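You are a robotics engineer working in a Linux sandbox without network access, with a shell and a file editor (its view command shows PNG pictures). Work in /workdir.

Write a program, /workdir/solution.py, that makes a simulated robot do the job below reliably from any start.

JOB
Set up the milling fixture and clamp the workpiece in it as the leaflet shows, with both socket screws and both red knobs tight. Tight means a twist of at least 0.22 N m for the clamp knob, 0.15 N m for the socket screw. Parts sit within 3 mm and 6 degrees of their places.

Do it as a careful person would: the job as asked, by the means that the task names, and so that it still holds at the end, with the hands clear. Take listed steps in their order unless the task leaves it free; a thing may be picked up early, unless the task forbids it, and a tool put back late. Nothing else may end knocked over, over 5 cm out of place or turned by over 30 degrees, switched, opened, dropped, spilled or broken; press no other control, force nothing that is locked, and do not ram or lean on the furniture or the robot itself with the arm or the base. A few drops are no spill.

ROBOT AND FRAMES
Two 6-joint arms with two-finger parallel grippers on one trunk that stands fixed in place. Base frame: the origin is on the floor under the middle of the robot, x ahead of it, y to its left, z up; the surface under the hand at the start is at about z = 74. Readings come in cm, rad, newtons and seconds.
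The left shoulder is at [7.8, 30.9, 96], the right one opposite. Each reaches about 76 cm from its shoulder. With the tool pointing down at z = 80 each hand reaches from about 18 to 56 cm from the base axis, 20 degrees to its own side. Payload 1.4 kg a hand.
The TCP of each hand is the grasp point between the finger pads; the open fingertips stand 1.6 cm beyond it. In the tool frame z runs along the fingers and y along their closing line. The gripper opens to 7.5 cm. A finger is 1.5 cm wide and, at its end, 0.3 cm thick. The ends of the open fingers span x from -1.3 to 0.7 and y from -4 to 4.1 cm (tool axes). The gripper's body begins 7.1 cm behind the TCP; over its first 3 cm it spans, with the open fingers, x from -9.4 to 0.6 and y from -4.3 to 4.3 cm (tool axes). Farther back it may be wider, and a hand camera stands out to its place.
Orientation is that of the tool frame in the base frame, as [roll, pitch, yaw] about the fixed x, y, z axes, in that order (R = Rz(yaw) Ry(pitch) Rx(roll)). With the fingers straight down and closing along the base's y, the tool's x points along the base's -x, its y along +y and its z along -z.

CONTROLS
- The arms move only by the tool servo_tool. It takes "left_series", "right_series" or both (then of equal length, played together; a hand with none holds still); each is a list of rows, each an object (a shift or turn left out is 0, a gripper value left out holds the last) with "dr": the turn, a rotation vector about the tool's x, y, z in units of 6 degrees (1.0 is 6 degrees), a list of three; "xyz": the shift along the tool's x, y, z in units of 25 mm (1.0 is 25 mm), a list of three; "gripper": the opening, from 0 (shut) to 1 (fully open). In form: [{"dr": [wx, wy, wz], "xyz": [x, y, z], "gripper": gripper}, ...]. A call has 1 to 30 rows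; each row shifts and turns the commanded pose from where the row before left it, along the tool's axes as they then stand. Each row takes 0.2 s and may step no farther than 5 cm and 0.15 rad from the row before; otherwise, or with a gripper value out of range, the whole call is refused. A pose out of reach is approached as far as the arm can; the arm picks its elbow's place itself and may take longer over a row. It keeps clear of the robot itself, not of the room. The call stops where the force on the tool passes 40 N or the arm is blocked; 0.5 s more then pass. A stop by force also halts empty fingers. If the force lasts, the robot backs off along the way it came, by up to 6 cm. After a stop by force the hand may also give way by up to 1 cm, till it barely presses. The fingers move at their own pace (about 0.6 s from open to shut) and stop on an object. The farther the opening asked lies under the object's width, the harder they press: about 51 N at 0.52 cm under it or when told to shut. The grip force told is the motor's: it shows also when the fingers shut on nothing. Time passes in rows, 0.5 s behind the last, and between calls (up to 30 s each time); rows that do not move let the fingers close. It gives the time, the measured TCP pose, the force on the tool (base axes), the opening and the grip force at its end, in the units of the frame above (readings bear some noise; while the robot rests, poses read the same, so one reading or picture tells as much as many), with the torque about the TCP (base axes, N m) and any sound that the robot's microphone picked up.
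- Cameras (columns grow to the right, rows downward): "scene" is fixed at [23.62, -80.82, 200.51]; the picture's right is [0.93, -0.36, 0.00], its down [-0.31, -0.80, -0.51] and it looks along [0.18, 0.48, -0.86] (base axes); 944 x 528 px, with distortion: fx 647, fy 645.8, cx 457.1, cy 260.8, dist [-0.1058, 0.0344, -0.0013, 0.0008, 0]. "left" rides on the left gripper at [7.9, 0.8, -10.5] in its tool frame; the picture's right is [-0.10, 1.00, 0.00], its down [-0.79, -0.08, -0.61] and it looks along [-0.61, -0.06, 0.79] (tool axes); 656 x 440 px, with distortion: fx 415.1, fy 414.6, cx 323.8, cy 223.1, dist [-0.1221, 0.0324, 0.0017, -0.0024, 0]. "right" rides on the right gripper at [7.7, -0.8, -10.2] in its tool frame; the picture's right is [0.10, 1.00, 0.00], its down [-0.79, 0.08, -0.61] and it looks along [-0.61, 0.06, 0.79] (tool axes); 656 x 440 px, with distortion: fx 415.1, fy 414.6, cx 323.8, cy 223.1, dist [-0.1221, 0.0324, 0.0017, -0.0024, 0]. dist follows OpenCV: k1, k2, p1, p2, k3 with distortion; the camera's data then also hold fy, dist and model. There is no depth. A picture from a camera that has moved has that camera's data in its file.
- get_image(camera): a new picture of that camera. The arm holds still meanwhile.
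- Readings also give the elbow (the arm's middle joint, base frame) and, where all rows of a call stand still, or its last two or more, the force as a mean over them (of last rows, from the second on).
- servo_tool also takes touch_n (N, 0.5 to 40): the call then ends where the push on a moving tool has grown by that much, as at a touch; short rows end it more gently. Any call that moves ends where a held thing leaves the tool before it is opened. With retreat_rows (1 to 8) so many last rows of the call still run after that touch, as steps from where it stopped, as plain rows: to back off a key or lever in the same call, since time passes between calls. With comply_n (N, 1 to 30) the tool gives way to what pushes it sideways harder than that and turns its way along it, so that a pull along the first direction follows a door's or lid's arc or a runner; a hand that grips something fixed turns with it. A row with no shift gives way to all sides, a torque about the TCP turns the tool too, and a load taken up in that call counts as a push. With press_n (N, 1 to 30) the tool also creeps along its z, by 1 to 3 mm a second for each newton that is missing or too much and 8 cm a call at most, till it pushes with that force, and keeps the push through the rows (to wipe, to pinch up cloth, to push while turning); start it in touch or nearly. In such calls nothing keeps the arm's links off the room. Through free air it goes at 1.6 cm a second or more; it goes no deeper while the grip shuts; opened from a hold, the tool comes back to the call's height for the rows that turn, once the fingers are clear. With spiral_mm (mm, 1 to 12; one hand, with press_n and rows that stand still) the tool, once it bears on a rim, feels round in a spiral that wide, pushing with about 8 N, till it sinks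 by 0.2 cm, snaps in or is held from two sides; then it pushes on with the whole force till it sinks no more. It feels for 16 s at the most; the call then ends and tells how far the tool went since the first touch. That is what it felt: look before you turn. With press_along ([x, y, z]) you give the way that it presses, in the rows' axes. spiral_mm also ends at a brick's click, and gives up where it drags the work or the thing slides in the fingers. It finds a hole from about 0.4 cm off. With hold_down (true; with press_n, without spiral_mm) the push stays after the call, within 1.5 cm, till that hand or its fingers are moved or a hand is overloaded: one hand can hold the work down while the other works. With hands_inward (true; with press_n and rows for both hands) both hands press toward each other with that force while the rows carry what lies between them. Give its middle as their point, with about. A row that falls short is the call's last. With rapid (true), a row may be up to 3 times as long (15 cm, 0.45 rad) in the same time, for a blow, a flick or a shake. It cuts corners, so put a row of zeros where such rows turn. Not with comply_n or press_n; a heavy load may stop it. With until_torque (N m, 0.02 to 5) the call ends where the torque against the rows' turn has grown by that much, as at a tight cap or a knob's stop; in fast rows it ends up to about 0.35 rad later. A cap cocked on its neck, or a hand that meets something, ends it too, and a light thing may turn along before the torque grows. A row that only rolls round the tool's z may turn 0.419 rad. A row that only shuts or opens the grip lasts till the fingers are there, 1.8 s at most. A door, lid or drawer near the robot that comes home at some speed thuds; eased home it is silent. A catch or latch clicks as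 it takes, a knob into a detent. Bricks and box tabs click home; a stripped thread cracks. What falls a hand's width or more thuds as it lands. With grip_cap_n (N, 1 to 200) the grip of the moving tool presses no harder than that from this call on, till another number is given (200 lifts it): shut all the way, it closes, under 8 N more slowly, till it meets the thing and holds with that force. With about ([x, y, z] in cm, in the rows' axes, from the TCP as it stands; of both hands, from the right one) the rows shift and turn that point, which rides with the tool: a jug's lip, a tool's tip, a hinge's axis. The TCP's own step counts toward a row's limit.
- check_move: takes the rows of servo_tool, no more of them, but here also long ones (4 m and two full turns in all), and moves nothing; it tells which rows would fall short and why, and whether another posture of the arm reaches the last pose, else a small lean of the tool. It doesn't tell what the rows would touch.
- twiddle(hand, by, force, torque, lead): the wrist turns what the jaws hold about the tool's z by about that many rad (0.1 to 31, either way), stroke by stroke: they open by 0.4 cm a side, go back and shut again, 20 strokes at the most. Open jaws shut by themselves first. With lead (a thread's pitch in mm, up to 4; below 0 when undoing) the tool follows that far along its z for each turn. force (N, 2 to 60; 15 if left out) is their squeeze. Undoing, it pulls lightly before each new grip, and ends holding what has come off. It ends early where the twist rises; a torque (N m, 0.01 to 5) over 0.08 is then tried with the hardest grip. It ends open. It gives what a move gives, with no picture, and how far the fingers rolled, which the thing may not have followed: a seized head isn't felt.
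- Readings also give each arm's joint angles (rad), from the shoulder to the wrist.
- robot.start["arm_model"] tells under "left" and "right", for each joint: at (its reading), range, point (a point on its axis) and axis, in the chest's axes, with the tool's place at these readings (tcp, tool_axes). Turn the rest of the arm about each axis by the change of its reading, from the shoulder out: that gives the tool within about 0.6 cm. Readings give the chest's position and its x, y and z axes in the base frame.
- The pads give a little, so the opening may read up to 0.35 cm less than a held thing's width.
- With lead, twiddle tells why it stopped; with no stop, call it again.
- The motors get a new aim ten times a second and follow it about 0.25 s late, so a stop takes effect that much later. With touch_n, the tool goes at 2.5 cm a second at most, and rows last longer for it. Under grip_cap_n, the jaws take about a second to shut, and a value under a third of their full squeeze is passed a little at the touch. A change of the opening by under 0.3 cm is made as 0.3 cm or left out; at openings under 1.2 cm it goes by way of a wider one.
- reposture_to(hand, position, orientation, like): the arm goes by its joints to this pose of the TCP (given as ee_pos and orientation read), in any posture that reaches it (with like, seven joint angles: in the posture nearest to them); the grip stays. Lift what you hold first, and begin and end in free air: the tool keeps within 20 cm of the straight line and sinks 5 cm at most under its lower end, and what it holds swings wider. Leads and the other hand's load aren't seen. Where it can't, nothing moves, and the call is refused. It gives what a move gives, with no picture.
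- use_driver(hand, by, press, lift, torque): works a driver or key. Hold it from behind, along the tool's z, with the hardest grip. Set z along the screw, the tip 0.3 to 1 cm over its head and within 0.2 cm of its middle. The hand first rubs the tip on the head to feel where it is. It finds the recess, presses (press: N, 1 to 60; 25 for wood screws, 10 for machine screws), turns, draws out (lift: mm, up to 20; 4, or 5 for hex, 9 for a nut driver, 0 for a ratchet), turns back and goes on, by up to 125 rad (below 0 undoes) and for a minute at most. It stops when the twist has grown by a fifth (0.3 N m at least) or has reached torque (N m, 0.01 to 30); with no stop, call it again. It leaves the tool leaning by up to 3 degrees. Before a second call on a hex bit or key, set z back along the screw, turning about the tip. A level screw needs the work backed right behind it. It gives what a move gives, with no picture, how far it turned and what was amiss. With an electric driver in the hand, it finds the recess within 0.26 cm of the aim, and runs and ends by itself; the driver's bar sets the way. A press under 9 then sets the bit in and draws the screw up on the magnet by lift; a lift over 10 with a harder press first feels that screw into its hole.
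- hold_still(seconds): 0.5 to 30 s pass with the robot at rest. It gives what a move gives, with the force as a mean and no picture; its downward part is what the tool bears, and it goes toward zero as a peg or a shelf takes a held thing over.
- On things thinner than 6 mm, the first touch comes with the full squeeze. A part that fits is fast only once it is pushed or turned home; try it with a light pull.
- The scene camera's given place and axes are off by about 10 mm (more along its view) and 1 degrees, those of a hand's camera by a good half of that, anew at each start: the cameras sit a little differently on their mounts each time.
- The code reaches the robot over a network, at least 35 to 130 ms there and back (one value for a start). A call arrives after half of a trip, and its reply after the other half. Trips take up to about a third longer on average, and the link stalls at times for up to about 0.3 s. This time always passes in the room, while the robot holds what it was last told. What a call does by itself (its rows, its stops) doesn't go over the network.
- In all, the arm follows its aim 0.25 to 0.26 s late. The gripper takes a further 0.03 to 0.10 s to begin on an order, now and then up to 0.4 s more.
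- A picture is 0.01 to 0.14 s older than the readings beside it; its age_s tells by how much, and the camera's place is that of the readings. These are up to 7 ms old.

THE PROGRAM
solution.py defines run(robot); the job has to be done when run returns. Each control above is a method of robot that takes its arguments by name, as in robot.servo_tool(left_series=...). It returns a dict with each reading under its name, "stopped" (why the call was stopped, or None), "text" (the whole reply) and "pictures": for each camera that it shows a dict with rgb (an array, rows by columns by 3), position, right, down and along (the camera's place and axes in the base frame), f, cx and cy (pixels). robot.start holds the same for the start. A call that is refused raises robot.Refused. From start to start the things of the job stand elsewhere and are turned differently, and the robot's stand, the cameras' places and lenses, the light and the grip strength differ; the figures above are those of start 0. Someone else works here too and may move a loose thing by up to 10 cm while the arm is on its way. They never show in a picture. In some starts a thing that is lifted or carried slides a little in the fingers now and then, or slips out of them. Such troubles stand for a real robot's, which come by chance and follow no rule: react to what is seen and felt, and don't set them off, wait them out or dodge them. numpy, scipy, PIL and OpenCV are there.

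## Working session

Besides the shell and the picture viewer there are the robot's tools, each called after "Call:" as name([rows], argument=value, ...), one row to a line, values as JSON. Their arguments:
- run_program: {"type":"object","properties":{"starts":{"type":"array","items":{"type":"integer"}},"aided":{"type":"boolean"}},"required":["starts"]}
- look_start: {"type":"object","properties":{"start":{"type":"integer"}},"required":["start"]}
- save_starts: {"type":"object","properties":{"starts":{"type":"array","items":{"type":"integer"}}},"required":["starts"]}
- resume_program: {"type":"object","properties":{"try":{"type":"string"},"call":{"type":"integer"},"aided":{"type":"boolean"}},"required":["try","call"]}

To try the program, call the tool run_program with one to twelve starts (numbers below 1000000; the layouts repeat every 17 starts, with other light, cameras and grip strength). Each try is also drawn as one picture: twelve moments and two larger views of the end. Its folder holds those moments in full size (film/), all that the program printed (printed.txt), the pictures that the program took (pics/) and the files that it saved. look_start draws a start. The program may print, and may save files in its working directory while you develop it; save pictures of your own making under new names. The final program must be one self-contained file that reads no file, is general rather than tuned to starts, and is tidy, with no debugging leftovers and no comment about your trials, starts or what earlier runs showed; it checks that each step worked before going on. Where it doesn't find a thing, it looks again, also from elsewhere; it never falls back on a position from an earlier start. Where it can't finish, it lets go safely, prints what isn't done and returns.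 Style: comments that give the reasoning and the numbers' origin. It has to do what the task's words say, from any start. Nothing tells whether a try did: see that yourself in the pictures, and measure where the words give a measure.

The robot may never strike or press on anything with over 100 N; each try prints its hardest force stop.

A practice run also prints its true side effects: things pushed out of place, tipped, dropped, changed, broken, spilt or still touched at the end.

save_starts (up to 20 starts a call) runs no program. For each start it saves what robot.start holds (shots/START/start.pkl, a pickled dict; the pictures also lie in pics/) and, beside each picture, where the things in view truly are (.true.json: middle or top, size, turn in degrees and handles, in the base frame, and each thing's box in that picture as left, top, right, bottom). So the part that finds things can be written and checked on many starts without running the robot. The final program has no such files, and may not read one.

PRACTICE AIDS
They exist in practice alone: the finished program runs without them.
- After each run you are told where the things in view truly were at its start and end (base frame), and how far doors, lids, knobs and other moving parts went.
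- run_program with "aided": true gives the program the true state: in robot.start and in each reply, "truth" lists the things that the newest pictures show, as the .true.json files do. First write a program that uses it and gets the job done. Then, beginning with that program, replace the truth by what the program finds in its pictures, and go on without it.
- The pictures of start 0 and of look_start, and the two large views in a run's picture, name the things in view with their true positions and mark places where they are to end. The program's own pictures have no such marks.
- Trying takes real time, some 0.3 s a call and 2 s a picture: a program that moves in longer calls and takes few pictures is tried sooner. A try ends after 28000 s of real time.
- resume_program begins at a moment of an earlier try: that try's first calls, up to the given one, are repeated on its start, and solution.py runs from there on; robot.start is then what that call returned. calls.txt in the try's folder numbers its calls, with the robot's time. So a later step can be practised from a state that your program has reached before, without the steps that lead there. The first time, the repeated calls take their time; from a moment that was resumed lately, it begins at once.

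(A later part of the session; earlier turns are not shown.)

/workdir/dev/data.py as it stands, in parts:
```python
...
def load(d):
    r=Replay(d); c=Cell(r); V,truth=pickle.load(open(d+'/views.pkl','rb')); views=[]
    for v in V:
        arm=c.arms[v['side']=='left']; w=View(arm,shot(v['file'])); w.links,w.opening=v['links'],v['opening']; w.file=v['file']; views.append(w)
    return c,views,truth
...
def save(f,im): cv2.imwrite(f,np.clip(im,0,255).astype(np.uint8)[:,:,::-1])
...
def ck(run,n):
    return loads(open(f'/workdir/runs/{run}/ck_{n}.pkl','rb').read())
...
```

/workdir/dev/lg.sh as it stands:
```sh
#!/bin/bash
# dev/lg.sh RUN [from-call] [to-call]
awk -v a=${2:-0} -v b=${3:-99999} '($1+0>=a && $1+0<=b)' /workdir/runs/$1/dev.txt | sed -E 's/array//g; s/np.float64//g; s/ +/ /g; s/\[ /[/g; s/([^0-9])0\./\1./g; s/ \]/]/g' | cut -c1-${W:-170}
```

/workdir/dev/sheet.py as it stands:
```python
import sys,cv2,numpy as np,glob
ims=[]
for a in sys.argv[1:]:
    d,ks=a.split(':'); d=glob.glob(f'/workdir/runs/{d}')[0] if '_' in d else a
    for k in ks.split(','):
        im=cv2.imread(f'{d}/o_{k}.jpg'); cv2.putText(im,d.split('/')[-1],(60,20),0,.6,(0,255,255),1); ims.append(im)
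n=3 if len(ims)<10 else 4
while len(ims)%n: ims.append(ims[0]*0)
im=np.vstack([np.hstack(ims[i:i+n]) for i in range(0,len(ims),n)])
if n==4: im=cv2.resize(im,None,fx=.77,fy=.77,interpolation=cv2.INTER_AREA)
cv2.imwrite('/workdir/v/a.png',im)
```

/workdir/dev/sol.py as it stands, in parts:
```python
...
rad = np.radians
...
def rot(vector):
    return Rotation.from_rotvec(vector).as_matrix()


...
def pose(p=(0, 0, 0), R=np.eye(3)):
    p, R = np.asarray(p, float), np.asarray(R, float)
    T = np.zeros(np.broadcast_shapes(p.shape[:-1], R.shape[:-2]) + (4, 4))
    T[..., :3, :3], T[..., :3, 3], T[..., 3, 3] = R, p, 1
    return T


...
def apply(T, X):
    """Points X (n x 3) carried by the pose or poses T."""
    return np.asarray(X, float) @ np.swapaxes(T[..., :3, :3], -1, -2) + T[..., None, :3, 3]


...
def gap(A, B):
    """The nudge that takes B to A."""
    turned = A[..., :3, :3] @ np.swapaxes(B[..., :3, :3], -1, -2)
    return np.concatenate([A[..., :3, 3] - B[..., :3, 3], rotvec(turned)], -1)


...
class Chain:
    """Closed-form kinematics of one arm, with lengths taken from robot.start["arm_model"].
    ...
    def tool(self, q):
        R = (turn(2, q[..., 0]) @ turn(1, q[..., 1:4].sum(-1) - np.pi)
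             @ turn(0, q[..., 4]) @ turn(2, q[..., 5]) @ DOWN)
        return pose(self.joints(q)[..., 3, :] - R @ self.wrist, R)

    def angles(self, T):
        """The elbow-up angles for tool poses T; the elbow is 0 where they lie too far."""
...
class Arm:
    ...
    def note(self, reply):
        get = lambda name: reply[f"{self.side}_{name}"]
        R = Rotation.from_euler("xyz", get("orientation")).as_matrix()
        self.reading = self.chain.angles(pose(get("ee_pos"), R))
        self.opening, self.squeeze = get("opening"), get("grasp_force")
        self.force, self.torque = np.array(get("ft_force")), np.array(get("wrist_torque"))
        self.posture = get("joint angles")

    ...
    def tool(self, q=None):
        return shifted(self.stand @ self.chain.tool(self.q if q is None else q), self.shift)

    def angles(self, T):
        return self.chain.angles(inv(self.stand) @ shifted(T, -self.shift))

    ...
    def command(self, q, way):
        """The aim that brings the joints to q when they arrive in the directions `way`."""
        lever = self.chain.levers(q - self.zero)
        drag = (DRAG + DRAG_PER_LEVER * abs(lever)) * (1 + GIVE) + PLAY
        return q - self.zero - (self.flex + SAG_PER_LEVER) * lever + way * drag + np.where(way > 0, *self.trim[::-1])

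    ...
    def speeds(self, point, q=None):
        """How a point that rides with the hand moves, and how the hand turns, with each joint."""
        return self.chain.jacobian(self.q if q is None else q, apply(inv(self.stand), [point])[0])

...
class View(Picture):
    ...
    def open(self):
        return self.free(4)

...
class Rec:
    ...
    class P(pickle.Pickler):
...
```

```bash
cd /workdir && cat dev/rows.py; cat dev/src/10_chain.py
```

```text
"""python3 dev/rows.py RUN call: commanded joint path of one call"""
import sys; N=int(sys.argv[2]); sys.argv=[sys.argv[0],sys.argv[1],'0','0']
src=open('/workdir/dev/tips.py').read().replace("rad(6)))\n","rad(6))); n==N and print('  aim',(arms[s].chain.angles(cmd[s])*1e3).round().astype(int))\n").replace("    if a<=n<=b:","    if n in (N-1,N): print(n,'read',(A.reading*1e3).round().astype(int),'aim',(A.aim*1e3).round().astype(int),y['text'][-200:] if n==N else '')\n    if a<=n<=b:")
exec(src)
# --------------------------------------------------------------------------- arm geometry

class Chain:
    """Closed-form kinematics of one arm, with lengths taken from robot.start["arm_model"].

    The angles used here are the same for both arms: heading, three pitches in the arm's
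    plane, a swing out of that plane and the roll. The last two axes meet in one point.
    """

    def __init__(self, model, chest):
        real = [i for i, a in enumerate(model["axis"]) if norm(np.array(a)) > .5]
        point = np.array(model["point"])[real] + chest
        axis = unit(np.array(model["axis"])[real])
        tool = pose(model["tcp"] + chest, rot(rotvec(np.array(model["tool_axes"]).T)))
        self.base = np.r_[point[0, :2], point[1, 2]]
        wrist = point[4] + axis[4] * ((point[5] - point[4]) @ axis[4])
        self.lengths = norm(np.diff([self.base, *point[1:4], wrist], axis=0))
        self.wrist = apply(inv(tool), [wrist])[0]
        now = self.angles(tool)
        sign = np.sign((self.axes(now)[1] * axis).sum(1))
        ends = now[:, None] + sign[:, None] * (np.array(model["range"])[real]
                                               - np.array(model["at"])[real, None])
        self.low, self.high = ends.min(1), ends.max(1)
        self.low[2] = .15       # the elbow stays bent: stretched, a pose no longer fixes its angle

    def joints(self, q):
        """Shoulder, elbow, wrist-pitch and wrist points for the angles q (... x 6)."""
        lean = np.cumsum(q[..., 1:4], -1)
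        zero = np.zeros(q.shape[:-1] + (1,))
        out = self.lengths[0] + np.concatenate([zero, np.cumsum(self.lengths[1:] * np.sin(lean), -1)], -1)
        up = np.concatenate([zero, np.cumsum(self.lengths[1:] * np.cos(lean), -1)], -1)
        return self.base + np.stack([out * np.cos(q[..., :1]), out * np.sin(q[..., :1]), up], -1)

    def tool(self, q):
        R = (turn(2, q[..., 0]) @ turn(1, q[..., 1:4].sum(-1) - np.pi)
             @ turn(0, q[..., 4]) @ turn(2, q[..., 5]) @ DOWN)
        return pose(self.joints(q)[..., 3, :] - R @ self.wrist, R)

    def angles(self, T):
        """The elbow-up angles for tool poses T; the elbow is 0 where they lie too far."""
        offset, upper, fore, last = self.lengths
        w = apply(T, [self.wrist])[..., 0, :] - self.base
        heading = np.arctan2(w[..., 1], w[..., 0])
        M = turn(2, -heading) @ T[..., :3, :3] @ DOWN
        pitch = np.arctan2(M[..., 0, 2], M[..., 2, 2])
        out = norm(w[..., :2]) - offset + last * np.sin(pitch)
        up = w[..., 2] + last * np.cos(pitch)
        elbow = np.arccos(np.clip((out ** 2 + up ** 2 - upper ** 2 - fore ** 2) / (2 * upper * fore), -1, 1))
        shoulder = np.arctan2(out, up) - np.arctan2(fore * np.sin(elbow), upper + fore * np.cos(elbow))
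        return np.stack([heading, shoulder, elbow, pitch + np.pi - shoulder - elbow,
                         np.arcsin(np.clip(-M[..., 1, 2], -1, 1)),
                         np.arctan2(M[..., 1, 0], M[..., 1, 1])], -1)

    def raised(self, q, rise):
        """The angles with the hand `rise` cm higher; drawn in or tipped where they must be."""
        _, upper, fore, _ = self.lengths
        out = upper * np.sin(q[..., 1]) + fore * np.sin(q[..., 1] + q[..., 2])
        up = upper * np.cos(q[..., 1]) + fore * np.cos(q[..., 1] + q[..., 2]) + rise
        bend = np.clip((out ** 2 + up ** 2 - upper ** 2 - fore ** 2) / (2 * upper * fore), -.9, 1)
        elbow = np.maximum(np.arccos(bend), np.minimum(q[..., 2], .3))
        along, across = upper + fore * np.cos(elbow), fore * np.sin(elbow)
        shoulder = np.arccos(np.clip(up / np.hypot(along, across), -1, 1)) - np.arctan2(across, along)
        pitch = np.clip(q[..., 1:4].sum(-1) - shoulder - elbow, np.minimum(q[..., 3], self.low[3] + .1),
                        np.maximum(q[..., 3], self.high[3] - .1))
        q = np.array(np.broadcast_to(q, elbow.shape + (6,)))
        q[..., 1:4] = np.stack([shoulder, elbow, pitch], -1)
        return q

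    def slack(self, q):
        """How far the joint nearest to its end still is from it (rad).

        The reach that the elbow has left goes with the square of its angle.
        """
        return np.minimum(np.minimum(q - self.low, self.high - q).min(-1), (q[..., 2] ** 2 - .04) / 2)

    def axes(self, q):
        """A point on each joint's axis, and its direction."""
        P = self.joints(q)
        plane = turn(2, q[0]) @ turn(1, q[1:4].sum() - np.pi)
        return (np.array([self.base, P[0], P[1], P[2], P[3], P[3]]),
                np.array([EZ, plane[:, 1], plane[:, 1], plane[:, 1], plane[:, 0],
                          (plane @ turn(0, q[4]))[:, 2]]))

    def jacobian(self, q, point):
        """Speed of a point of the hand (cm) and its turning, for each joint's speed."""
        at, along = self.axes(q)
        return np.vstack([np.cross(along, point - at).T, along.T])

    def levers(self, q):
        """How far the arm's weight hangs out beyond each pitch joint (m); it loads the gears."""
        lean = np.cumsum(q[..., 1:4], -1)
        reach = self.lengths[1:] * np.sin(lean) / 100
        hand = reach[..., 2] * (1 + 1.3 * np.cos(q[..., 4]))
        zero = 0 * hand
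        return np.stack([zero, 1.4 * reach[..., 0] + reach[..., 1] + .6 * hand,
                         reach[..., 1] + .6 * hand, .6 * hand,
                         .06 * np.sin(q[..., 4]) * np.cos(lean[..., 2]), zero], -1)
```

```bash
cd /workdir && cat dev/tips.py; python3 dev/tips.py 035_start27 1080 1096 2>&1 | cut -c1-200
```

```text
"""python3 dev/tips.py RUN a b [thing]: calibrated tip point, lowest corner, lead per call (whole runs only)"""
from data import *
import glob,re
run,a,b=sys.argv[1],int(sys.argv[2]),int(sys.argv[3]); key=sys.argv[4] if len(sys.argv)>4 else None
st,log=pickle.load(open(f'/workdir/runs/{run}/log.pkl','rb'))
cks=sorted(int(re.findall(r'ck_(\d+)',f)[0]) for f in glob.glob(f'/workdir/runs/{run}/ck_*.pkl'))
c=ck(run,cks[0]); arms={x.side:x for x in c.arms}
total=len(open(f'/workdir/runs/{run}/calls.txt').read().strip().split('\n')); n=total-sum(not isinstance(x[2],str) for x in log)
if n<=0:
    n=0
    for x in c.arms: x.note(st); x.aim=x.reading
for x in c.arms: x.shift=x.shift*0
o=-c.arms[0].stand[:3,:3].T@c.arms[0].stand[:3,3]; o=min((np.r_[x-.3,y,76] for x,y in ORIGIN.values()),key=lambda p:norm(p-o))
cmd={s:arms[s].chain.tool(arms[s].aim) for s in arms}
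for name,k,y in log:
    if isinstance(y,str): continue
    n+=1
    if name=='reposture_to': s=k['hand']; cmd[s]=pose(k['position'],Rotation.from_euler('xyz',k['orientation']).as_matrix())
    elif name=='servo_tool':
        s='left' if 'left_series' in k else 'right'
        for r in k[s+'_series']: cmd[s]=cmd[s]@pose(np.array(r.get('xyz',[0,0,0]))*2.5,rot(np.array(r.get('dr',[0,0,0]))*rad(6)))
    else: continue
    A=arms[s]; A.note(y)
    if y['stopped'] or 'out of reach' in y['text']: cmd[s]=A.chain.tool(A.reading)
    A.aim=A.chain.angles(cmd[s])
    if a<=n<=b:
        T=A.tool(); extra=[l for l in y['text'].split('\n') if not l.startswith(('t:','left_','right_','chest','right joints','left joints','stops so'))]
        print(n,s[0],len(k.get(s+'_series',[])),apply(T,[[0,0,1.3]])[0],'low %.2f'%apply(T,corners((-.7,.7),(-A.opening/2,A.opening/2),[1.6]))[:,2].min(),((A.aim-A.reading)*1e3).round().astype(int),'F',A.force[2],A.opening,
          *[f"{(np.array(t['centre'])-o).round(1)}{t['yaw']:.0f}/{t['tilt']}" for t in y.get('truth',[]) if key and key in t['name']],' '.join(extra)[-110:])
1081 l 3 [-0.17  4.58  4.96] low 4.28 [  5   0  10 -68 -38   8] F -2.4 5.58 
1082 l 3 [-0.05  4.31  5.04] low 4.37 [  4   1   7 -57 -35   7] F -2.3 5.58 
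1083 l 3 [-0.06  4.31  5.03] low 4.35 [  4   0   9 -61 -20   9] F -1.5 5.58 
1084 l 3 [-0.04  4.32  5.02] low 4.35 [  4   1   8 -59 -19   8] F -2.1 5.58 
1085 l 3 [-0.04  4.33  5.01] low 4.34 [  4   1   7 -59 -19   8] F -1.9 5.58 
1086 l 3 [-0.07  4.29  5.01] low 4.33 [  3   1   7 -58 -33   7] F -3.0 5.58 
1087 l 3 [-0.07  4.29  5.01] low 4.33 [  3   1   9 -60 -18   9] F -2.3 5.58 
1088 l 3 [-0.06  4.3   5.  ] low 4.32 [  3   1   8 -59 -19   8] F -2.0 5.58 
1089 l 3 [-0.06  4.3   5.02] low 4.34 [  3   2   8 -60 -19   8] F -1.5 5.58 
1090 l 3 [-0.06  4.31  5.01] low 4.33 [  3   1   7 -59 -19   8] F -2.2 5.58 
1091 l 3 [-0.06  4.33  5.01] low 4.33 [  3   2   7 -60 -19   8] F -2.2 5.58 
1092 l 3 [-0.06  4.33  4.99] low 4.31 [  3  -1  12 -65 -18  10] F -2.0 5.58 
1093 l 3 [-0.05  4.34  4.99] low 4.30 [  2   2   7 -59 -19   7] F -2.2 5.58 
1094 l 3 [-0.04  4.34  4.97] low 4.28 [  3   1   7 -59 -37   8] F -2.8 5.58 
1095 l 3 [-0.04  4.34  4.96] low 4.27 [  3   1   8 -59 -38   8] F -3.0 5.58 
1096 l 3 [-0.06  4.33  4.96] low 4.27 [  3   2   7 -59 -38   8] F -1.6 5.58 
```

```bash
cd /workdir && cat > dev/t21.py <<'EOF'
from data import *
import glob,re
rows=[]
for run in sorted(glob.glob('/workdir/runs/035_*')):
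    run=os.path.basename(run)
    st,log=pickle.load(open(f'/workdir/runs/{run}/log.pkl','rb'))
    cks=sorted(int(re.findall(r'ck_(\d+)',f)[0]) for f in glob.glob(f'/workdir/runs/{run}/ck_*.pkl'))
    c=ck(run,cks[0]); arms={x.side:x for x in c.arms}
    for x in c.arms: x.note(st); x.aim=x.reading; x.shift=x.shift*0; x.trim=x.trim*0
    cmd={s:arms[s].chain.tool(arms[s].aim) for s in arms}
    for name,k,y in log:
        if isinstance(y,str): continue
        if name=='reposture_to': s=k['hand']; cmd[s]=pose(k['position'],Rotation.from_euler('xyz',k['orientation']).as_matrix())
        elif name=='servo_tool':
            s='left' if 'left_series' in k else 'right'
            for r in k[s+'_series']: cmd[s]=cmd[s]@pose(np.array(r.get('xyz',[0,0,0]))*2.5,rot(np.array(r.get('dr',[0,0,0]))*rad(6)))
        else: continue
        A=arms[s]; r0=A.reading; a0=A.aim; A.note(y)
        if y['stopped'] or 'out of reach' in y['text']: cmd[s]=A.chain.tool(A.reading); A.aim=A.reading; continue
        A.aim=A.chain.angles(cmd[s])
        d=A.reading-r0
        if name=='servo_tool' and len(k[s+'_series'])==3:
            J=A.speeds(apply(A.tool(),[[0,0,1.3]])[0])
            res=A.aim-A.command(A.q,np.sign(d))
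            for j in range(6):
                if .003<abs(d[j])<.05: rows.append((j,np.sign(d[j]),res[j]*1e3,J[2,j],A.opening if A.squeeze>20 else -1))
R=np.array(rows); np.save('/tmp/leads.npy',R)
for name,sel in [('empty',R[:,4]<0),('small',(R[:,4]>.8)&(R[:,4]<2.25)),('2.4',abs(R[:,4]-2.4)<.1),('knob',abs(R[:,4]-3.2)<.5),('work',abs(R[:,4]-5.6)<.1),('6',abs(R[:,4]-6)<.1)]:
    for j in (1,2,3,4):
        out=[]
        for w in (-1,1):
            m=sel&(R[:,0]==j)&(R[:,1]==w)
            out.append(f'n{m.sum():4d} res {np.median(R[m,2]):6.1f} sd {np.std(R[m,2]):5.1f} Jz {np.median(R[m,3]):6.1f}' if m.sum()>1 else ' '*38)
        print(name,j,*out,sep=' | ')
EOF
python3 dev/t21.py
```

```text
empty | 1 | n 418 res    1.5 sd  23.4 Jz  -52.4 | n 175 res  -47.6 sd  32.6 Jz  -52.3
empty | 2 | n 501 res   13.4 sd  27.7 Jz  -29.5 | n 338 res  -14.6 sd  36.6 Jz  -28.9
empty | 3 | n 747 res   -4.7 sd  18.6 Jz   -4.8 | n 576 res   -5.9 sd  26.1 Jz   -5.4
empty | 4 | n 464 res    0.4 sd   5.8 Jz    2.5 | n 446 res    1.9 sd   6.6 Jz    3.0
small | 1 | n 171 res   22.1 sd  28.4 Jz  -53.4 | n 156 res  -33.9 sd  33.4 Jz  -55.5
small | 2 | n 263 res   24.2 sd  28.9 Jz  -31.1 | n 300 res  -28.7 sd  27.8 Jz  -31.5
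small | 3 | n 507 res   -3.9 sd  21.8 Jz   -7.9 | n 362 res  -13.9 sd  24.5 Jz   -6.9
small | 4 | n 427 res    6.9 sd  13.1 Jz   -2.1 | n 359 res    3.6 sd   8.5 Jz    0.4
2.4 | 1 | n  24 res  -10.3 sd  17.6 Jz  -45.5 | n   9 res  -51.1 sd  19.5 Jz  -50.8
2.4 | 2 | n  30 res   30.0 sd  10.1 Jz  -28.1 | n  43 res  -15.2 sd   9.7 Jz  -26.2
2.4 | 3 | n  65 res   -4.8 sd  13.0 Jz   -2.1 | n  35 res  -17.6 sd  28.1 Jz   -2.4
2.4 | 4 | n  34 res   -4.1 sd  12.6 Jz   -4.2 | n  43 res   -0.5 sd  11.9 Jz   -0.3
knob | 1 | n  13 res   25.6 sd  25.4 Jz  -46.6 | n  20 res  -45.3 sd  12.8 Jz  -47.7
knob | 2 | n  41 res   28.7 sd  11.7 Jz  -29.7 | n  40 res  -11.0 sd  13.4 Jz  -25.2
knob | 3 | n  55 res   -5.8 sd  19.5 Jz   -5.6 | n  48 res  -31.7 sd  21.5 Jz   -4.8
knob | 4 | n  32 res    4.0 sd  11.6 Jz   -0.8 | n  26 res    2.2 sd   9.9 Jz   -0.5
work | 1 | n  34 res   -0.1 sd  20.8 Jz  -54.6 | n  10 res  -60.8 sd  37.0 Jz  -54.8
work | 2 | n  20 res   35.1 sd  28.0 Jz  -30.3 | n  44 res  -48.2 sd  23.7 Jz  -31.4
work | 3 | n  51 res  -16.9 sd  29.8 Jz   -5.4 | n  20 res  -44.6 sd  38.7 Jz   -5.1
work | 4 | n  24 res   -9.0 sd  11.4 Jz   -5.3 | n  18 res   -3.1 sd  10.7 Jz   -4.2
6 | 1 | n   5 res   35.4 sd  23.5 Jz  -57.6 | n  10 res  -58.3 sd  30.0 Jz  -57.5
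6 | 2 | n  18 res   30.1 sd  14.9 Jz  -32.3 | n  10 res  -14.4 sd  15.2 Jz  -32.4
6 | 3 | n  36 res  -12.1 sd   9.0 Jz   -7.4 | n  17 res  -11.5 sd  21.8 Jz   -7.1
6 | 4 | n  14 res    1.8 sd   9.3 Jz   -1.9 | n  23 res    0.4 sd   2.7 Jz   -1.7
```

```bash
cd /workdir && python3 - <<'EOF'
s=open('dev/t21.py').read()
s=s.replace("for r in k[s+'_series']: cmd[s]=cmd[s]@pose(np.array(r.get('xyz',[0,0,0]))*2.5,rot(np.array(r.get('dr',[0,0,0]))*rad(6)))",
"P=[]\n            for r in k[s+'_series']: cmd[s]=cmd[s]@pose(np.array(r.get('xyz',[0,0,0]))*2.5,rot(np.array(r.get('dr',[0,0,0]))*rad(6))); P.append(cmd[s])")
s=s.replace("and len(k[s+'_series'])==3:","and len(P)>=6 and abs(A.force[2])<7:\n            Q=A.chain.angles(np.array(P)); dd=np.diff(Q,axis=0)[-5:]")
s=s.replace("if .003<abs(d[j])<.05:","if .02<abs(d[j])<.2 and (dd[:,j]*np.sign(d[j])>-1e-4).all() and abs(dd[-2:,j]).max()<1e-3:")
open('dev/t21.py','w').write(s)
EOF
python3 dev/t21.py
```

```text
empty | 1 | n  25 res    1.4 sd  19.7 Jz  -52.3 | n 557 res   -1.4 sd   9.6 Jz  -45.6
empty | 2 | n  46 res   35.2 sd  36.8 Jz  -27.3 | n 267 res    2.2 sd  19.5 Jz  -28.0
empty | 3 | n 367 res   -4.8 sd  12.8 Jz   -5.7 | n  49 res  -14.3 sd  25.7 Jz   -3.0
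empty | 4 | n  32 res    6.1 sd   9.7 Jz   -0.1 | n  47 res   -2.5 sd   8.0 Jz   -0.0
small | 1 | n   3 res   14.4 sd  19.4 Jz  -55.9 | n 218 res    1.1 sd  10.2 Jz  -48.2
small | 2 | n   5 res   64.3 sd  29.6 Jz  -31.1 | n  59 res    2.1 sd  16.6 Jz  -31.3
small | 3 | n 142 res   -8.8 sd  13.0 Jz   -7.6 |                                       
small | 4 | n   4 res   32.3 sd  21.0 Jz   -6.5 | n   9 res   -1.6 sd  26.9 Jz   12.5
2.4 | 1 | n   2 res   -0.3 sd  17.2 Jz  -51.2 | n  25 res   -3.0 sd   9.2 Jz  -45.4
2.4 | 2 |                                        | n  21 res    4.7 sd  12.7 Jz  -24.8
2.4 | 3 | n  23 res  -14.6 sd  15.3 Jz   -0.5 |                                       
2.4 | 4 |                                        |                                       
knob | 1 |                                        | n  16 res    1.3 sd   9.8 Jz  -45.1
knob | 2 |                                        | n   9 res    2.1 sd  12.0 Jz  -32.0
knob | 3 | n  14 res   -8.4 sd  14.6 Jz   -6.1 |                                       
knob | 4 | n   6 res    5.4 sd   6.3 Jz    3.6 | n   2 res    0.9 sd   0.1 Jz    0.2
work | 1 |                                        | n  11 res  -13.5 sd   9.8 Jz  -46.3
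work | 2 |                                        | n   6 res   11.1 sd  13.7 Jz  -28.7
work | 3 | n  10 res  -45.3 sd  26.0 Jz   -4.5 |                                       
work | 4 | n   2 res   -9.6 sd   1.3 Jz   -5.4 |                                       
6 | 1 |                                        | n  10 res    0.7 sd   6.1 Jz  -54.6
6 | 2 |                                        | n   5 res    6.3 sd   8.9 Jz  -32.6
6 | 3 | n   7 res  -10.8 sd   7.4 Jz   -7.7 |                                       
6 | 4 |                                        |                                       
```

```bash
cd /workdir && python3 dev/tips.py 035_start27 812 845 2>&1 | cut -c1-200; python3 dev/tips.py 035_start31 452 468 2>&1 | cut -c1-200
```

```text
812 r 3 [ 2.45 -3.32  2.17] low 1.42 [  2  30  16 -32  -9  19] F 1.2 1.42 
813 r 3 [ 2.48 -3.34  2.18] low 1.42 [ 3  9  4 41 22  7] F 0.6 1.42 
814 r 3 [ 2.47 -3.34  2.17] low 1.42 [ 3  9  7 46 26 10] F 1.8 1.42 
815 r 3 [ 2.47 -3.3   2.13] low 1.37 [ 2  7  6 59 31 11] F 2.8 1.42 
816 r 3 [ 2.46 -3.29  2.12] low 1.37 [ 2  9  5 59 31 10] F 2.4 1.42 
817 r 3 [ 2.45 -3.29  2.12] low 1.37 [ 2  9  5 59 34 10] F 2.1 1.42 
818 r 3 [ 2.45 -3.29  2.12] low 1.37 [ 2  9  6 58 37  9] F 1.9 1.42 
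819 r 3 [ 2.44 -3.29  2.12] low 1.37 [ 2  9  5 58 38 10] F 0.9 1.42 
820 r 3 [ 2.44 -3.27  2.12] low 1.37 [ 2  9  6 57 38 10] F 2.1 1.42 
821 r 3 [ 2.44 -3.29  2.11] low 1.36 [ 2  9  7 55 20 10] F 1.0 1.42 
822 r 3 [ 2.43 -3.28  2.11] low 1.36 [ 2  9  5 58 37  9] F 2.7 1.42 
823 r 3 [ 2.42 -3.27  2.11] low 1.36 [ 1  8  6 57 23 10] F 2.6 1.42 
824 r 3 [ 2.42 -3.27  2.11] low 1.35 [ 1  9  7 54 21 11] F 2.0 1.42 
825 r 3 [ 2.41 -3.26  2.12] low 1.36 [ 1  9  6 55 23 11] F 2.7 1.42 
826 r 3 [ 2.4  -3.25  2.12] low 1.36 [ 1  9  5 56 21 10] F 2.1 1.42 
827 r 3 [ 2.41 -3.28  2.12] low 1.37 [ 2  9  4 57 18  8] F 2.9 1.42 
830 r 3 [ 2.86 -3.27  2.11] low 1.38 [ -9   7  -3  60  39 -15] F 3.2 1.42 
831 r 3 [ 2.83 -3.27  2.11] low 1.37 [ -9   9   5  64  43 -13] F 2.4 1.42 
832 r 3 [ 2.76 -3.24  2.09] low 1.36 [-10   9   3  65  44  -3] F 2.3 1.42 
833 r 3 [ 2.76 -3.25  2.09] low 1.35 [-9  9  1 68 40 -5] F 2.6 1.42 
834 r 3 [ 2.75 -3.23  2.09] low 1.35 [-9  9  0 70 43 -3] F 2.7 1.42 
835 r 3 [ 2.75 -3.24  2.08] low 1.35 [-9  9  2 66 41 -3] F 2.8 1.42 
836 r 3 [ 2.75 -3.24  2.09] low 1.35 [-9  9  0 70 42 -4] F 2.9 1.42 
837 r 3 [ 2.73 -3.23  2.09] low 1.36 [-9  9  1 68 42 -3] F 2.2 1.42 
838 r 3 [ 2.73 -3.23  2.09] low 1.36 [-8  9 -1 71 39 -5] F 1.9 1.42 
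839 r 3 [ 2.72 -3.23  2.09] low 1.36 [-8  9 -1 70 39 -6] F 1.6 1.42 
840 r 3 [ 2.71 -3.23  2.09] low 1.35 [-8  8  2 64 40 -3] F 2.1 1.42 
841 r 3 [ 2.71 -3.23  2.09] low 1.35 [-8  9  0 68 40 -4] F 1.7 1.42 
842 r 3 [ 2.73 -3.27  2.08] low 1.34 [-7  9  0 69 39 -5] F 1.6 1.42 
843 r 3 [ 2.74 -3.29  2.08] low 1.34 [-7  9  2 66 41 -4] F 1.4 1.42 
844 r 3 [ 2.74 -3.29  2.08] low 1.34 [-7  9  0 69 43 -4] F 2.7 1.42 
845 r 3 [ 2.73 -3.28  2.07] low 1.34 [-6  9  1 67 39 -4] F 1.9 1.42 
453 r 4 [8.55 6.7  8.15] low 7.43 [ -5 -20 119 -36  24  10] F 1.4 1.03 
454 r 3 [7.93 6.87 7.44] low 6.73 [  6 -82  96 -50  22  11] F -0.7 1.03 
455 r 3 [7.87 6.88 7.46] low 6.75 [  6 -81  98 -52  12   7] F -0.6 1.03 
456 r 3 [7.84 6.85 7.23] low 6.53 [  6 -92 114 -62  -8   9] F -0.9 1.03 
457 r 3 [7.77 6.83 7.26] low 6.55 [  5 -73  77 -43   2  10] F -0.5 1.03 
458 r 3 [7.75 6.86 7.26] low 6.55 [  4 -71  74 -41  28  10] F -0.2 1.03 
459 r 3 [7.77 6.85 7.24] low 6.53 [  5 -80  92 -51  30   7] F -0.7 1.03 
460 r 3 [7.73 6.99 7.42] low 6.71 [  4 -82  99 -56  25  11] F -0.8 1.03 
461 r 3 [7.72 6.96 7.43] low 6.72 [  4 -72  78 -44 -10   9] F -1.2 1.03 
462 r 3 [7.72 6.97 7.45] low 6.74 [  4 -73  81 -46 -12  10] F -0.4 1.03 
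463 r 3 [7.74 6.99 7.46] low 6.75 [  4 -78  92 -51 -14   9] F -1.4 1.03 
464 r 3 [7.74 7.01 7.48] low 6.77 [  4 -76  88 -48 -16   9] F -0.5 1.03 
465 r 3 [7.82 6.94 7.4 ] low 6.69 [  3 -76  88 -47 -10  11] F -1.3 1.03 
466 r 3 [7.89 7.03 7.69] low 6.98 [  3 -75  93 -47  28   8] F -1.9 1.03 
467 r 3 [7.97 7.07 7.67] low 6.96 [  3 -96 136 -69  14   9] F -1.4 1.03 
468 r 3 [7.98 7.08 7.7 ] low 6.98 [  3 -92 128 -64  15   8] F -0.8 1.03 
```

```bash
cd /workdir && python3 dev/rows.py 035_start31 456 | cut -c1-200; python3 - <<'EOF'
import pickle
st,log=pickle.load(open('/workdir/runs/035_start31/log.pkl','rb'))
log=[x for x in log if not isinstance(x[2],str)]
for n in (454,455,456,457): print(log[n-1][2].get('right_joint angles'), log[n-1][2]['text'][-100:].replace('\n',' '))
EOF
W=150 dev/lg.sh 035_start27 740 900
```

```text
455 read [  245  1333   235  1333   594 -1844] aim [  250  1252   333  1282   606 -1837] 
  aim [  250  1252   333  1282   578 -1834]
  aim [  250  1252   333  1282   578 -1834]
  aim [  250  1252   333  1282   578 -1834]
456 read [  245  1343   219  1344   587 -1843] aim [  250  1252   333  1282   578 -1834] 3]
right_elbow: [32.88, -23.3, 102.01]
right joints allow a turn about the tool's z of: [0.175, 0.0]
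chest position: [-0.0, -0.01, 96.0]
chest axes: [[1.0, 0.0, 0.0], [0.0, 1.0, 0.0], [0.0, 0.0, 1.0]]
[0.244, 1.346, 0.0, 0.452, 1.105, 0.976, 1.845]  chest position: [-0.0, -0.01, 96.0] chest axes: [[1.0, 0.0, 0.0], [0.0, 1.0, 0.0], [0.0, 0.0, 1.0]]
[0.244, 1.337, 0.0, 0.469, 1.096, 0.976, 1.843]  chest position: [-0.0, -0.01, 96.0] chest axes: [[1.0, 0.0, 0.0], [0.0, 1.0, 0.0], [0.0, 0.0, 1.0]]
[0.244, 1.342, 0.0, 0.463, 1.101, 0.984, 1.843]  chest position: [-0.0, -0.01, 96.0] chest axes: [[1.0, 0.0, 0.0], [0.0, 1.0, 0.0], [0.0, 0.0, 1.0]]
[0.244, 1.325, 0.0, 0.496, 1.086, 0.984, 1.845]  chest position: [-0.0, -0.01, 96.0] chest axes: [[1.0, 0.0, 0.0], [0.0, 1.0, 0.0], [0.0, 0.0, 1.0]]
 746 1294 grip miss [.12 .13 -.04] opening 1.42
 751 1304 hand .81 [-.29 -.02 -10.67] reg 333 .60 [.07 .01 -.05] at [.12 .08 1.25] ERR[.21 -.07 -.07] y59 t12 #33
 758 1312 poise 7 [-.01 .03] [-. .5 -.1] 1.55
 760 1314 hand .80 [.03 -.05 -.04] reg 339 .60 [-.02 -.04 .02] at [.44 -.34 1.56] ERR[.22 -.11 -.15] y58 t3 #34
 762 1316 poise 2 [.01 .04] [.2 .3 -.] 1.75
 763 1319 probe [.05 -.1 -.16] [-2.4 .8 1.2]
 764 1322 probe [.05 -.15 -.45] [-1.1 .9 .6]
 765 1324 down [.02 -.16 -.08] [-1. -.1 6.2]
 767 1325 hand .81 [-.01 -. -.09] reg 0 .00 [-.02 -.04 .02] at ERR[.1 -.14 -.06] y58 t1 #35
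 773 1332 check .61 [-.04 .01] .00 ERR[-.04 .01 .] y59 t0 #36
 773 1332 == ck 773 rest button
 781 1354 take rest button right cost 4.1 r0 w1.6 lean 35 q [.71 .71 .45] off [.23 .13 .01] ERR[.26 .04 .01] y57 t0 #37
 788 1365 grip miss [.12 -.08 .02] opening 1.44
 793 1373 hand .94 [.04 -.24 1.6] reg 314 .52 [-. -.07 -.11] at [-.6 .01 1.24] ERR[.05 .01 .04] y41 t1 #38
 796 1377 poise 3 [.01 .02] [.1 -.2 -.2] .81
 798 1378 hand .86 [-.02 -.01 -1.26] reg 255 .45 [-.01 -.04 -.09] at [.31 .27 .73] ERR[.05 -.05 .03] y41 t3 #39
 799 1380 poise 1 [.01 .04] [. -1.4 -.1] .86
 800 1382 probe [.06 -.01 -.41] [.2 -1. .8]
 801 1384 down [.06 -.02 .1] [-1.7 -1.3 4.3]
 803 1385 hand .72 [-.07 -.72 15.24] reg 0 .00 [-.01 -.04 -.09] at ERR[-.02 -.03 .65] y41 t2 #40
 806 1388 hand .77 [-.65 -. -8.23] reg 244 .44 [-. -.04 -.08] at [-.16 -.18 1.42] ERR[.37 .04 1.01] y41 t2 #41
 809 1392 poise 3 [.02 .02] [-.7 .3 -.] 1.77
 811 1394 hand .56 [-.16 -.27 9.88] reg 268 .49 [-.01 -.06 -.09] at [.57 .43 1.94] ERR[.34 -.08 1.32] y41 t9 #42
 827 1412 poise 15 [.18 .13] [-.4 .6 -.2] 1.55
 829 1414 hand .72 [-.06 .08 -8.2] reg 249 .49 [-.05 -.06 -.12] at [.79 .48 1.42] ERR[-. -.03 1.3] y41 t18 #43
 845 1433 TROUBLE the hand doesn't settle over its aim
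 850 1442 hand .56 [.01 -.07 8.2] reg 0 .00 [-.03 -.04 -.08] at ERR[.26 .24 1.43] y70 t10 #44
 852 1446 laid [.99 1.02 1.58 .04 -.03 -.01]
 861 1461 take rest button right cost 2.9 r0 w1.6 lean 23 q [.68 .41 .33] off [-.8 -.46 -.43] ERR[-.05 .22 -.03] y127 t90 #45
 866 1475 take rest button right cost 17.5 r1 w1.6 lean 47 q [.78 .77 .4] off [-.05 -.13 .2] ERR[-.1 .09 .17] y127 t90 #46
 872 1484 grip miss [.01 -.07 -.05] opening 1.44
 878 1498 hand .79 [.24 -.17 3.47] reg 0 .00 [-. -. -.] at ERR[-.02 -.12 .51] y91 t0 #47
 880 1501 laid [-.16 -.19 .58 -.02 .02 .01]
 889 1517 take rest button right cost 2.9 r0 w1.6 lean 24 q [.72 .71 .48] off [.25 .06 -.02] ERR[.11 -.11 -.02] y92 t0 #48
 895 1526 grip miss [-.04 -.1 -.08] opening 1.44
 900 1538 hand .73 [-.05 -.05 1.12] reg 254 .47 [-.01 -.02 -.1] at [-.18 .01 1.19] ERR[.15 -.09 -.11] y61 t0 #49
```

```bash
cd /workdir && cat > dev/t22.py <<'EOF'
from data import *
import copy
for run in ('035_start31','035_start24'):
  st,log=pickle.load(open(f'/workdir/runs/{run}/log.pkl','rb'))
  for side in ('right','left'):
    ch=Chain(st['arm_model'][side],np.round(st['chest position'],1))
    ys=[y for n,k,y in log if not isinstance(y,str) and n=='servo_tool' and side+'_series' in k]
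    Q=np.array([y[side+'_joint angles'] for y in ys])[:,[0,1,3,4,5,6]]
    T=pose([y[side+'_ee_pos'] for y in ys],Rotation.from_euler('xyz',[y[side+'_orientation'] for y in ys]).as_matrix())
    q=ch.angles(T)
    print(run,side,ch.base,ch.lengths,ch.wrist, 'low',ch.low,'high',ch.high)
    sg=np.array([np.sign(np.corrcoef(Q[:,j],q[:,j])[0,1]) for j in range(6)]); off=np.median(q-Q*sg,0)
    print(' sign',sg,'off',off*1e3,'sd',np.std(q-Q*sg,0)*1e3)
    for lo in (.1,.3,.5,.8,1.2,1.8):
        m=(q[:,2]>lo)&(q[:,2]<lo+.25)
        if m.sum(): print('   elbow',lo,m.sum(),((q-Q*sg-off)[m].mean(0)*1e3).round())
    def f(p):
        c=copy.copy(ch); c.lengths=ch.lengths+p[:4]; c.base=ch.base+p[4:7]; c.wrist=ch.wrist+p[7:10]
        return (gap(c.tool(Q*sg+off+p[10:16]),T)*[1,1,1,30,30,30]).ravel()
    r=least_squares(f,np.zeros(16)); print(' fit',ch.lengths+r.x[:4],ch.base+r.x[4:7],ch.wrist+r.x[7:10],(off+r.x[10:])*1e3,'rms',r.fun.reshape(-1,6).std(0))
print(st['arm_model']['right'])
EOF
python3 dev/t22.py
```

```text
035_start31 right [  6. -30.  96.] [ 2.   26.39 25.23  7.4 ] [ -4.39   0.   -16.64] low [-2.58 -1.54  0.15 -1.3  -1.54 -2.06] high [3.02 2.06 2.81 1.78 1.54 2.06]
 sign [ 1.  1.  1.  1. -1. -1.] off [   0.07   -0.7  -239.34  239.96 1570.77   -0.19] sd [0.69 1.92 3.75 2.63 0.93 0.97]
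   elbow 0.1 55 [-0.  0. -1.  0. -0.  0.]
   elbow 0.3 80 [-0.  0.  0. -0. -0.  0.]
   elbow 0.5 193 [-0. -0.  1. -0.  0.  0.]
   elbow 0.8 13 [-0. -0.  0. -0.  0.  0.]
   elbow 1.2 59 [ 0.  0. -0.  0.  0. -0.]
   elbow 1.8 41 [-0.  0. -1.  1.  0.  0.]
 fit [ 2.   26.4  25.23  7.4 ] [  6.   -29.99  95.99] [ -4.4    0.   -16.62] [  -0.09    0.28 -240.36  240.17 1570.83   -0.02] rms [0.03 0.03 0.04 0.03 0.03 0.03]
035_start31 left [ 6. 30. 96.] [ 2.   26.4  25.22  7.4 ] [ -4.4   -0.   -16.64] low [-3.02 -1.54  0.15 -1.3  -1.54 -2.06] high [2.58 2.06 2.81 1.78 1.54 2.06]
 sign [-1.  1.  1.  1.  1.  1.] off [   -0.01     0.35  -240.64   240.57 -1570.88    -0.28] sd [0.65 1.17 1.67 1.34 0.88 0.84]
   elbow 0.3 3 [ 0.  1. -2.  2. -0. -1.]
   elbow 0.5 12 [ 0.  1. -1.  0. -0.  0.]
   elbow 0.8 10 [-0. -0.  0. -0.  0.  0.]
   elbow 1.2 11 [-0. -1.  1. -1. -0.  0.]
 fit [ 1.94 26.41 25.26  7.44] [ 6. 30. 96.] [ -4.4   0.  -16.6] [   -0.09     0.54  -240.82   240.38 -1570.78     0.06] rms [0.02 0.02 0.03 0.03 0.03 0.03]
035_start24 right [  6. -30.  96.] [ 2.   26.4  25.22  7.4 ] [ -4.41   0.   -16.63] low [-2.58 -1.54  0.15 -1.3  -1.54 -2.06] high [3.02 2.06 2.81 1.78 1.54 2.06]
 sign [ 1.  1.  1.  1. -1. -1.] off [   0.03    0.39 -240.87  240.64 1570.74   -0.02] sd [0.65 1.29 2.4  1.9  0.91 0.96]
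   elbow 0.1 17 [ 0.  1. -3.  2.  0.  0.]
   elbow 0.3 352 [-0.  0. -0.  0.  0.  0.]
   elbow 0.5 270 [-0.  0. -0.  0.  0. -0.]
   elbow 0.8 215 [ 0.  0. -0. -0. -0.  0.]
   elbow 1.2 220 [ 0. -0.  0. -0. -0. -0.]
   elbow 1.8 43 [ 0. -0. -0.  0.  0.  0.]
 fit [ 2.02 26.39 25.22  7.41] [  6.   -30.    95.99] [ -4.4    0.   -16.62] [  -0.02   -0.22 -240.05  240.28 1570.78    0.06] rms [0.03 0.03 0.03 0.03 0.03 0.03]
035_start24 left [ 6. 30. 96.] [ 2.   26.4  25.22  7.4 ] [ -4.41   0.   -16.63] low [-3.02 -1.54  0.15 -1.3  -1.54 -2.06] high [2.58 2.06 2.81 1.78 1.54 2.06]
 sign [-1.  1.  1.  1.  1.  1.] off [   -0.13     0.31  -240.6    240.33 -1570.82     0.03] sd [0.67 1.   1.77 1.61 0.82 0.88]
   elbow 0.3 16 [ 0. -0.  0. -0. -0. -0.]
   elbow 0.5 22 [ 0.  0. -0.  0. -0.  0.]
   elbow 0.8 87 [ 0. -0. -0. -0.  0.  0.]
   elbow 1.2 16 [-0.  0. -0. -0.  0.  0.]
   elbow 1.8 2 [-1.  0.  1. -1.  1.  0.]
 fit [ 1.99 26.42 25.23  7.38] [ 6.01 30.   95.97] [ -4.4   -0.   -16.63] [   -0.12    -0.2   -240.06   240.2  -1570.77     0.13] rms [0.03 0.03 0.03 0.03 0.03 0.03]
{'at': [0.48852, 0.17366, 0.0, 1.60151, 1.35507, 1.55142, 0.47368], 'range': [[-2.58309, 3.01942], [-1.53589, 2.05949], [0.0, 0.0], [0.03491, 3.05433], [-1.53589, 1.53589], [0.03491, 3.10669], [-2.05949, 2.05949]], 'point': [[6.0, -30.0, -4.09], [7.76, -29.06, 0.0], [7.76, -29.06, 0.0], [11.79, -26.92, 26.0], [34.05, -15.09, 26.9], [37.62, -13.2, 19.55], [34.13, -14.97, 15.98]], 'axis': [[0.0, 0.0, 1.0], [-0.4693, 0.8831, 0.0], [0.0, 0.0, 0.0], [-0.4693, 0.8831, 0.0], [-0.4693, 0.8831, 0.0], [-0.883, -0.4692, -0.0113], [0.0009, 0.0224, -0.9998]], 'slides': [False, False, False, False, False, False, False], 'tcp': [29.74, -14.75, 2.87], 'tool_axes': [[-0.9999, -0.0148, -0.0012], [-0.0148, 0.9996, 0.0224], [0.0009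, 0.0224, -0.9998]]}
```

```bash
cd /workdir && python3 dev/sheet.py 035_start27:39,40,41,35
```

```text
(no output)
```

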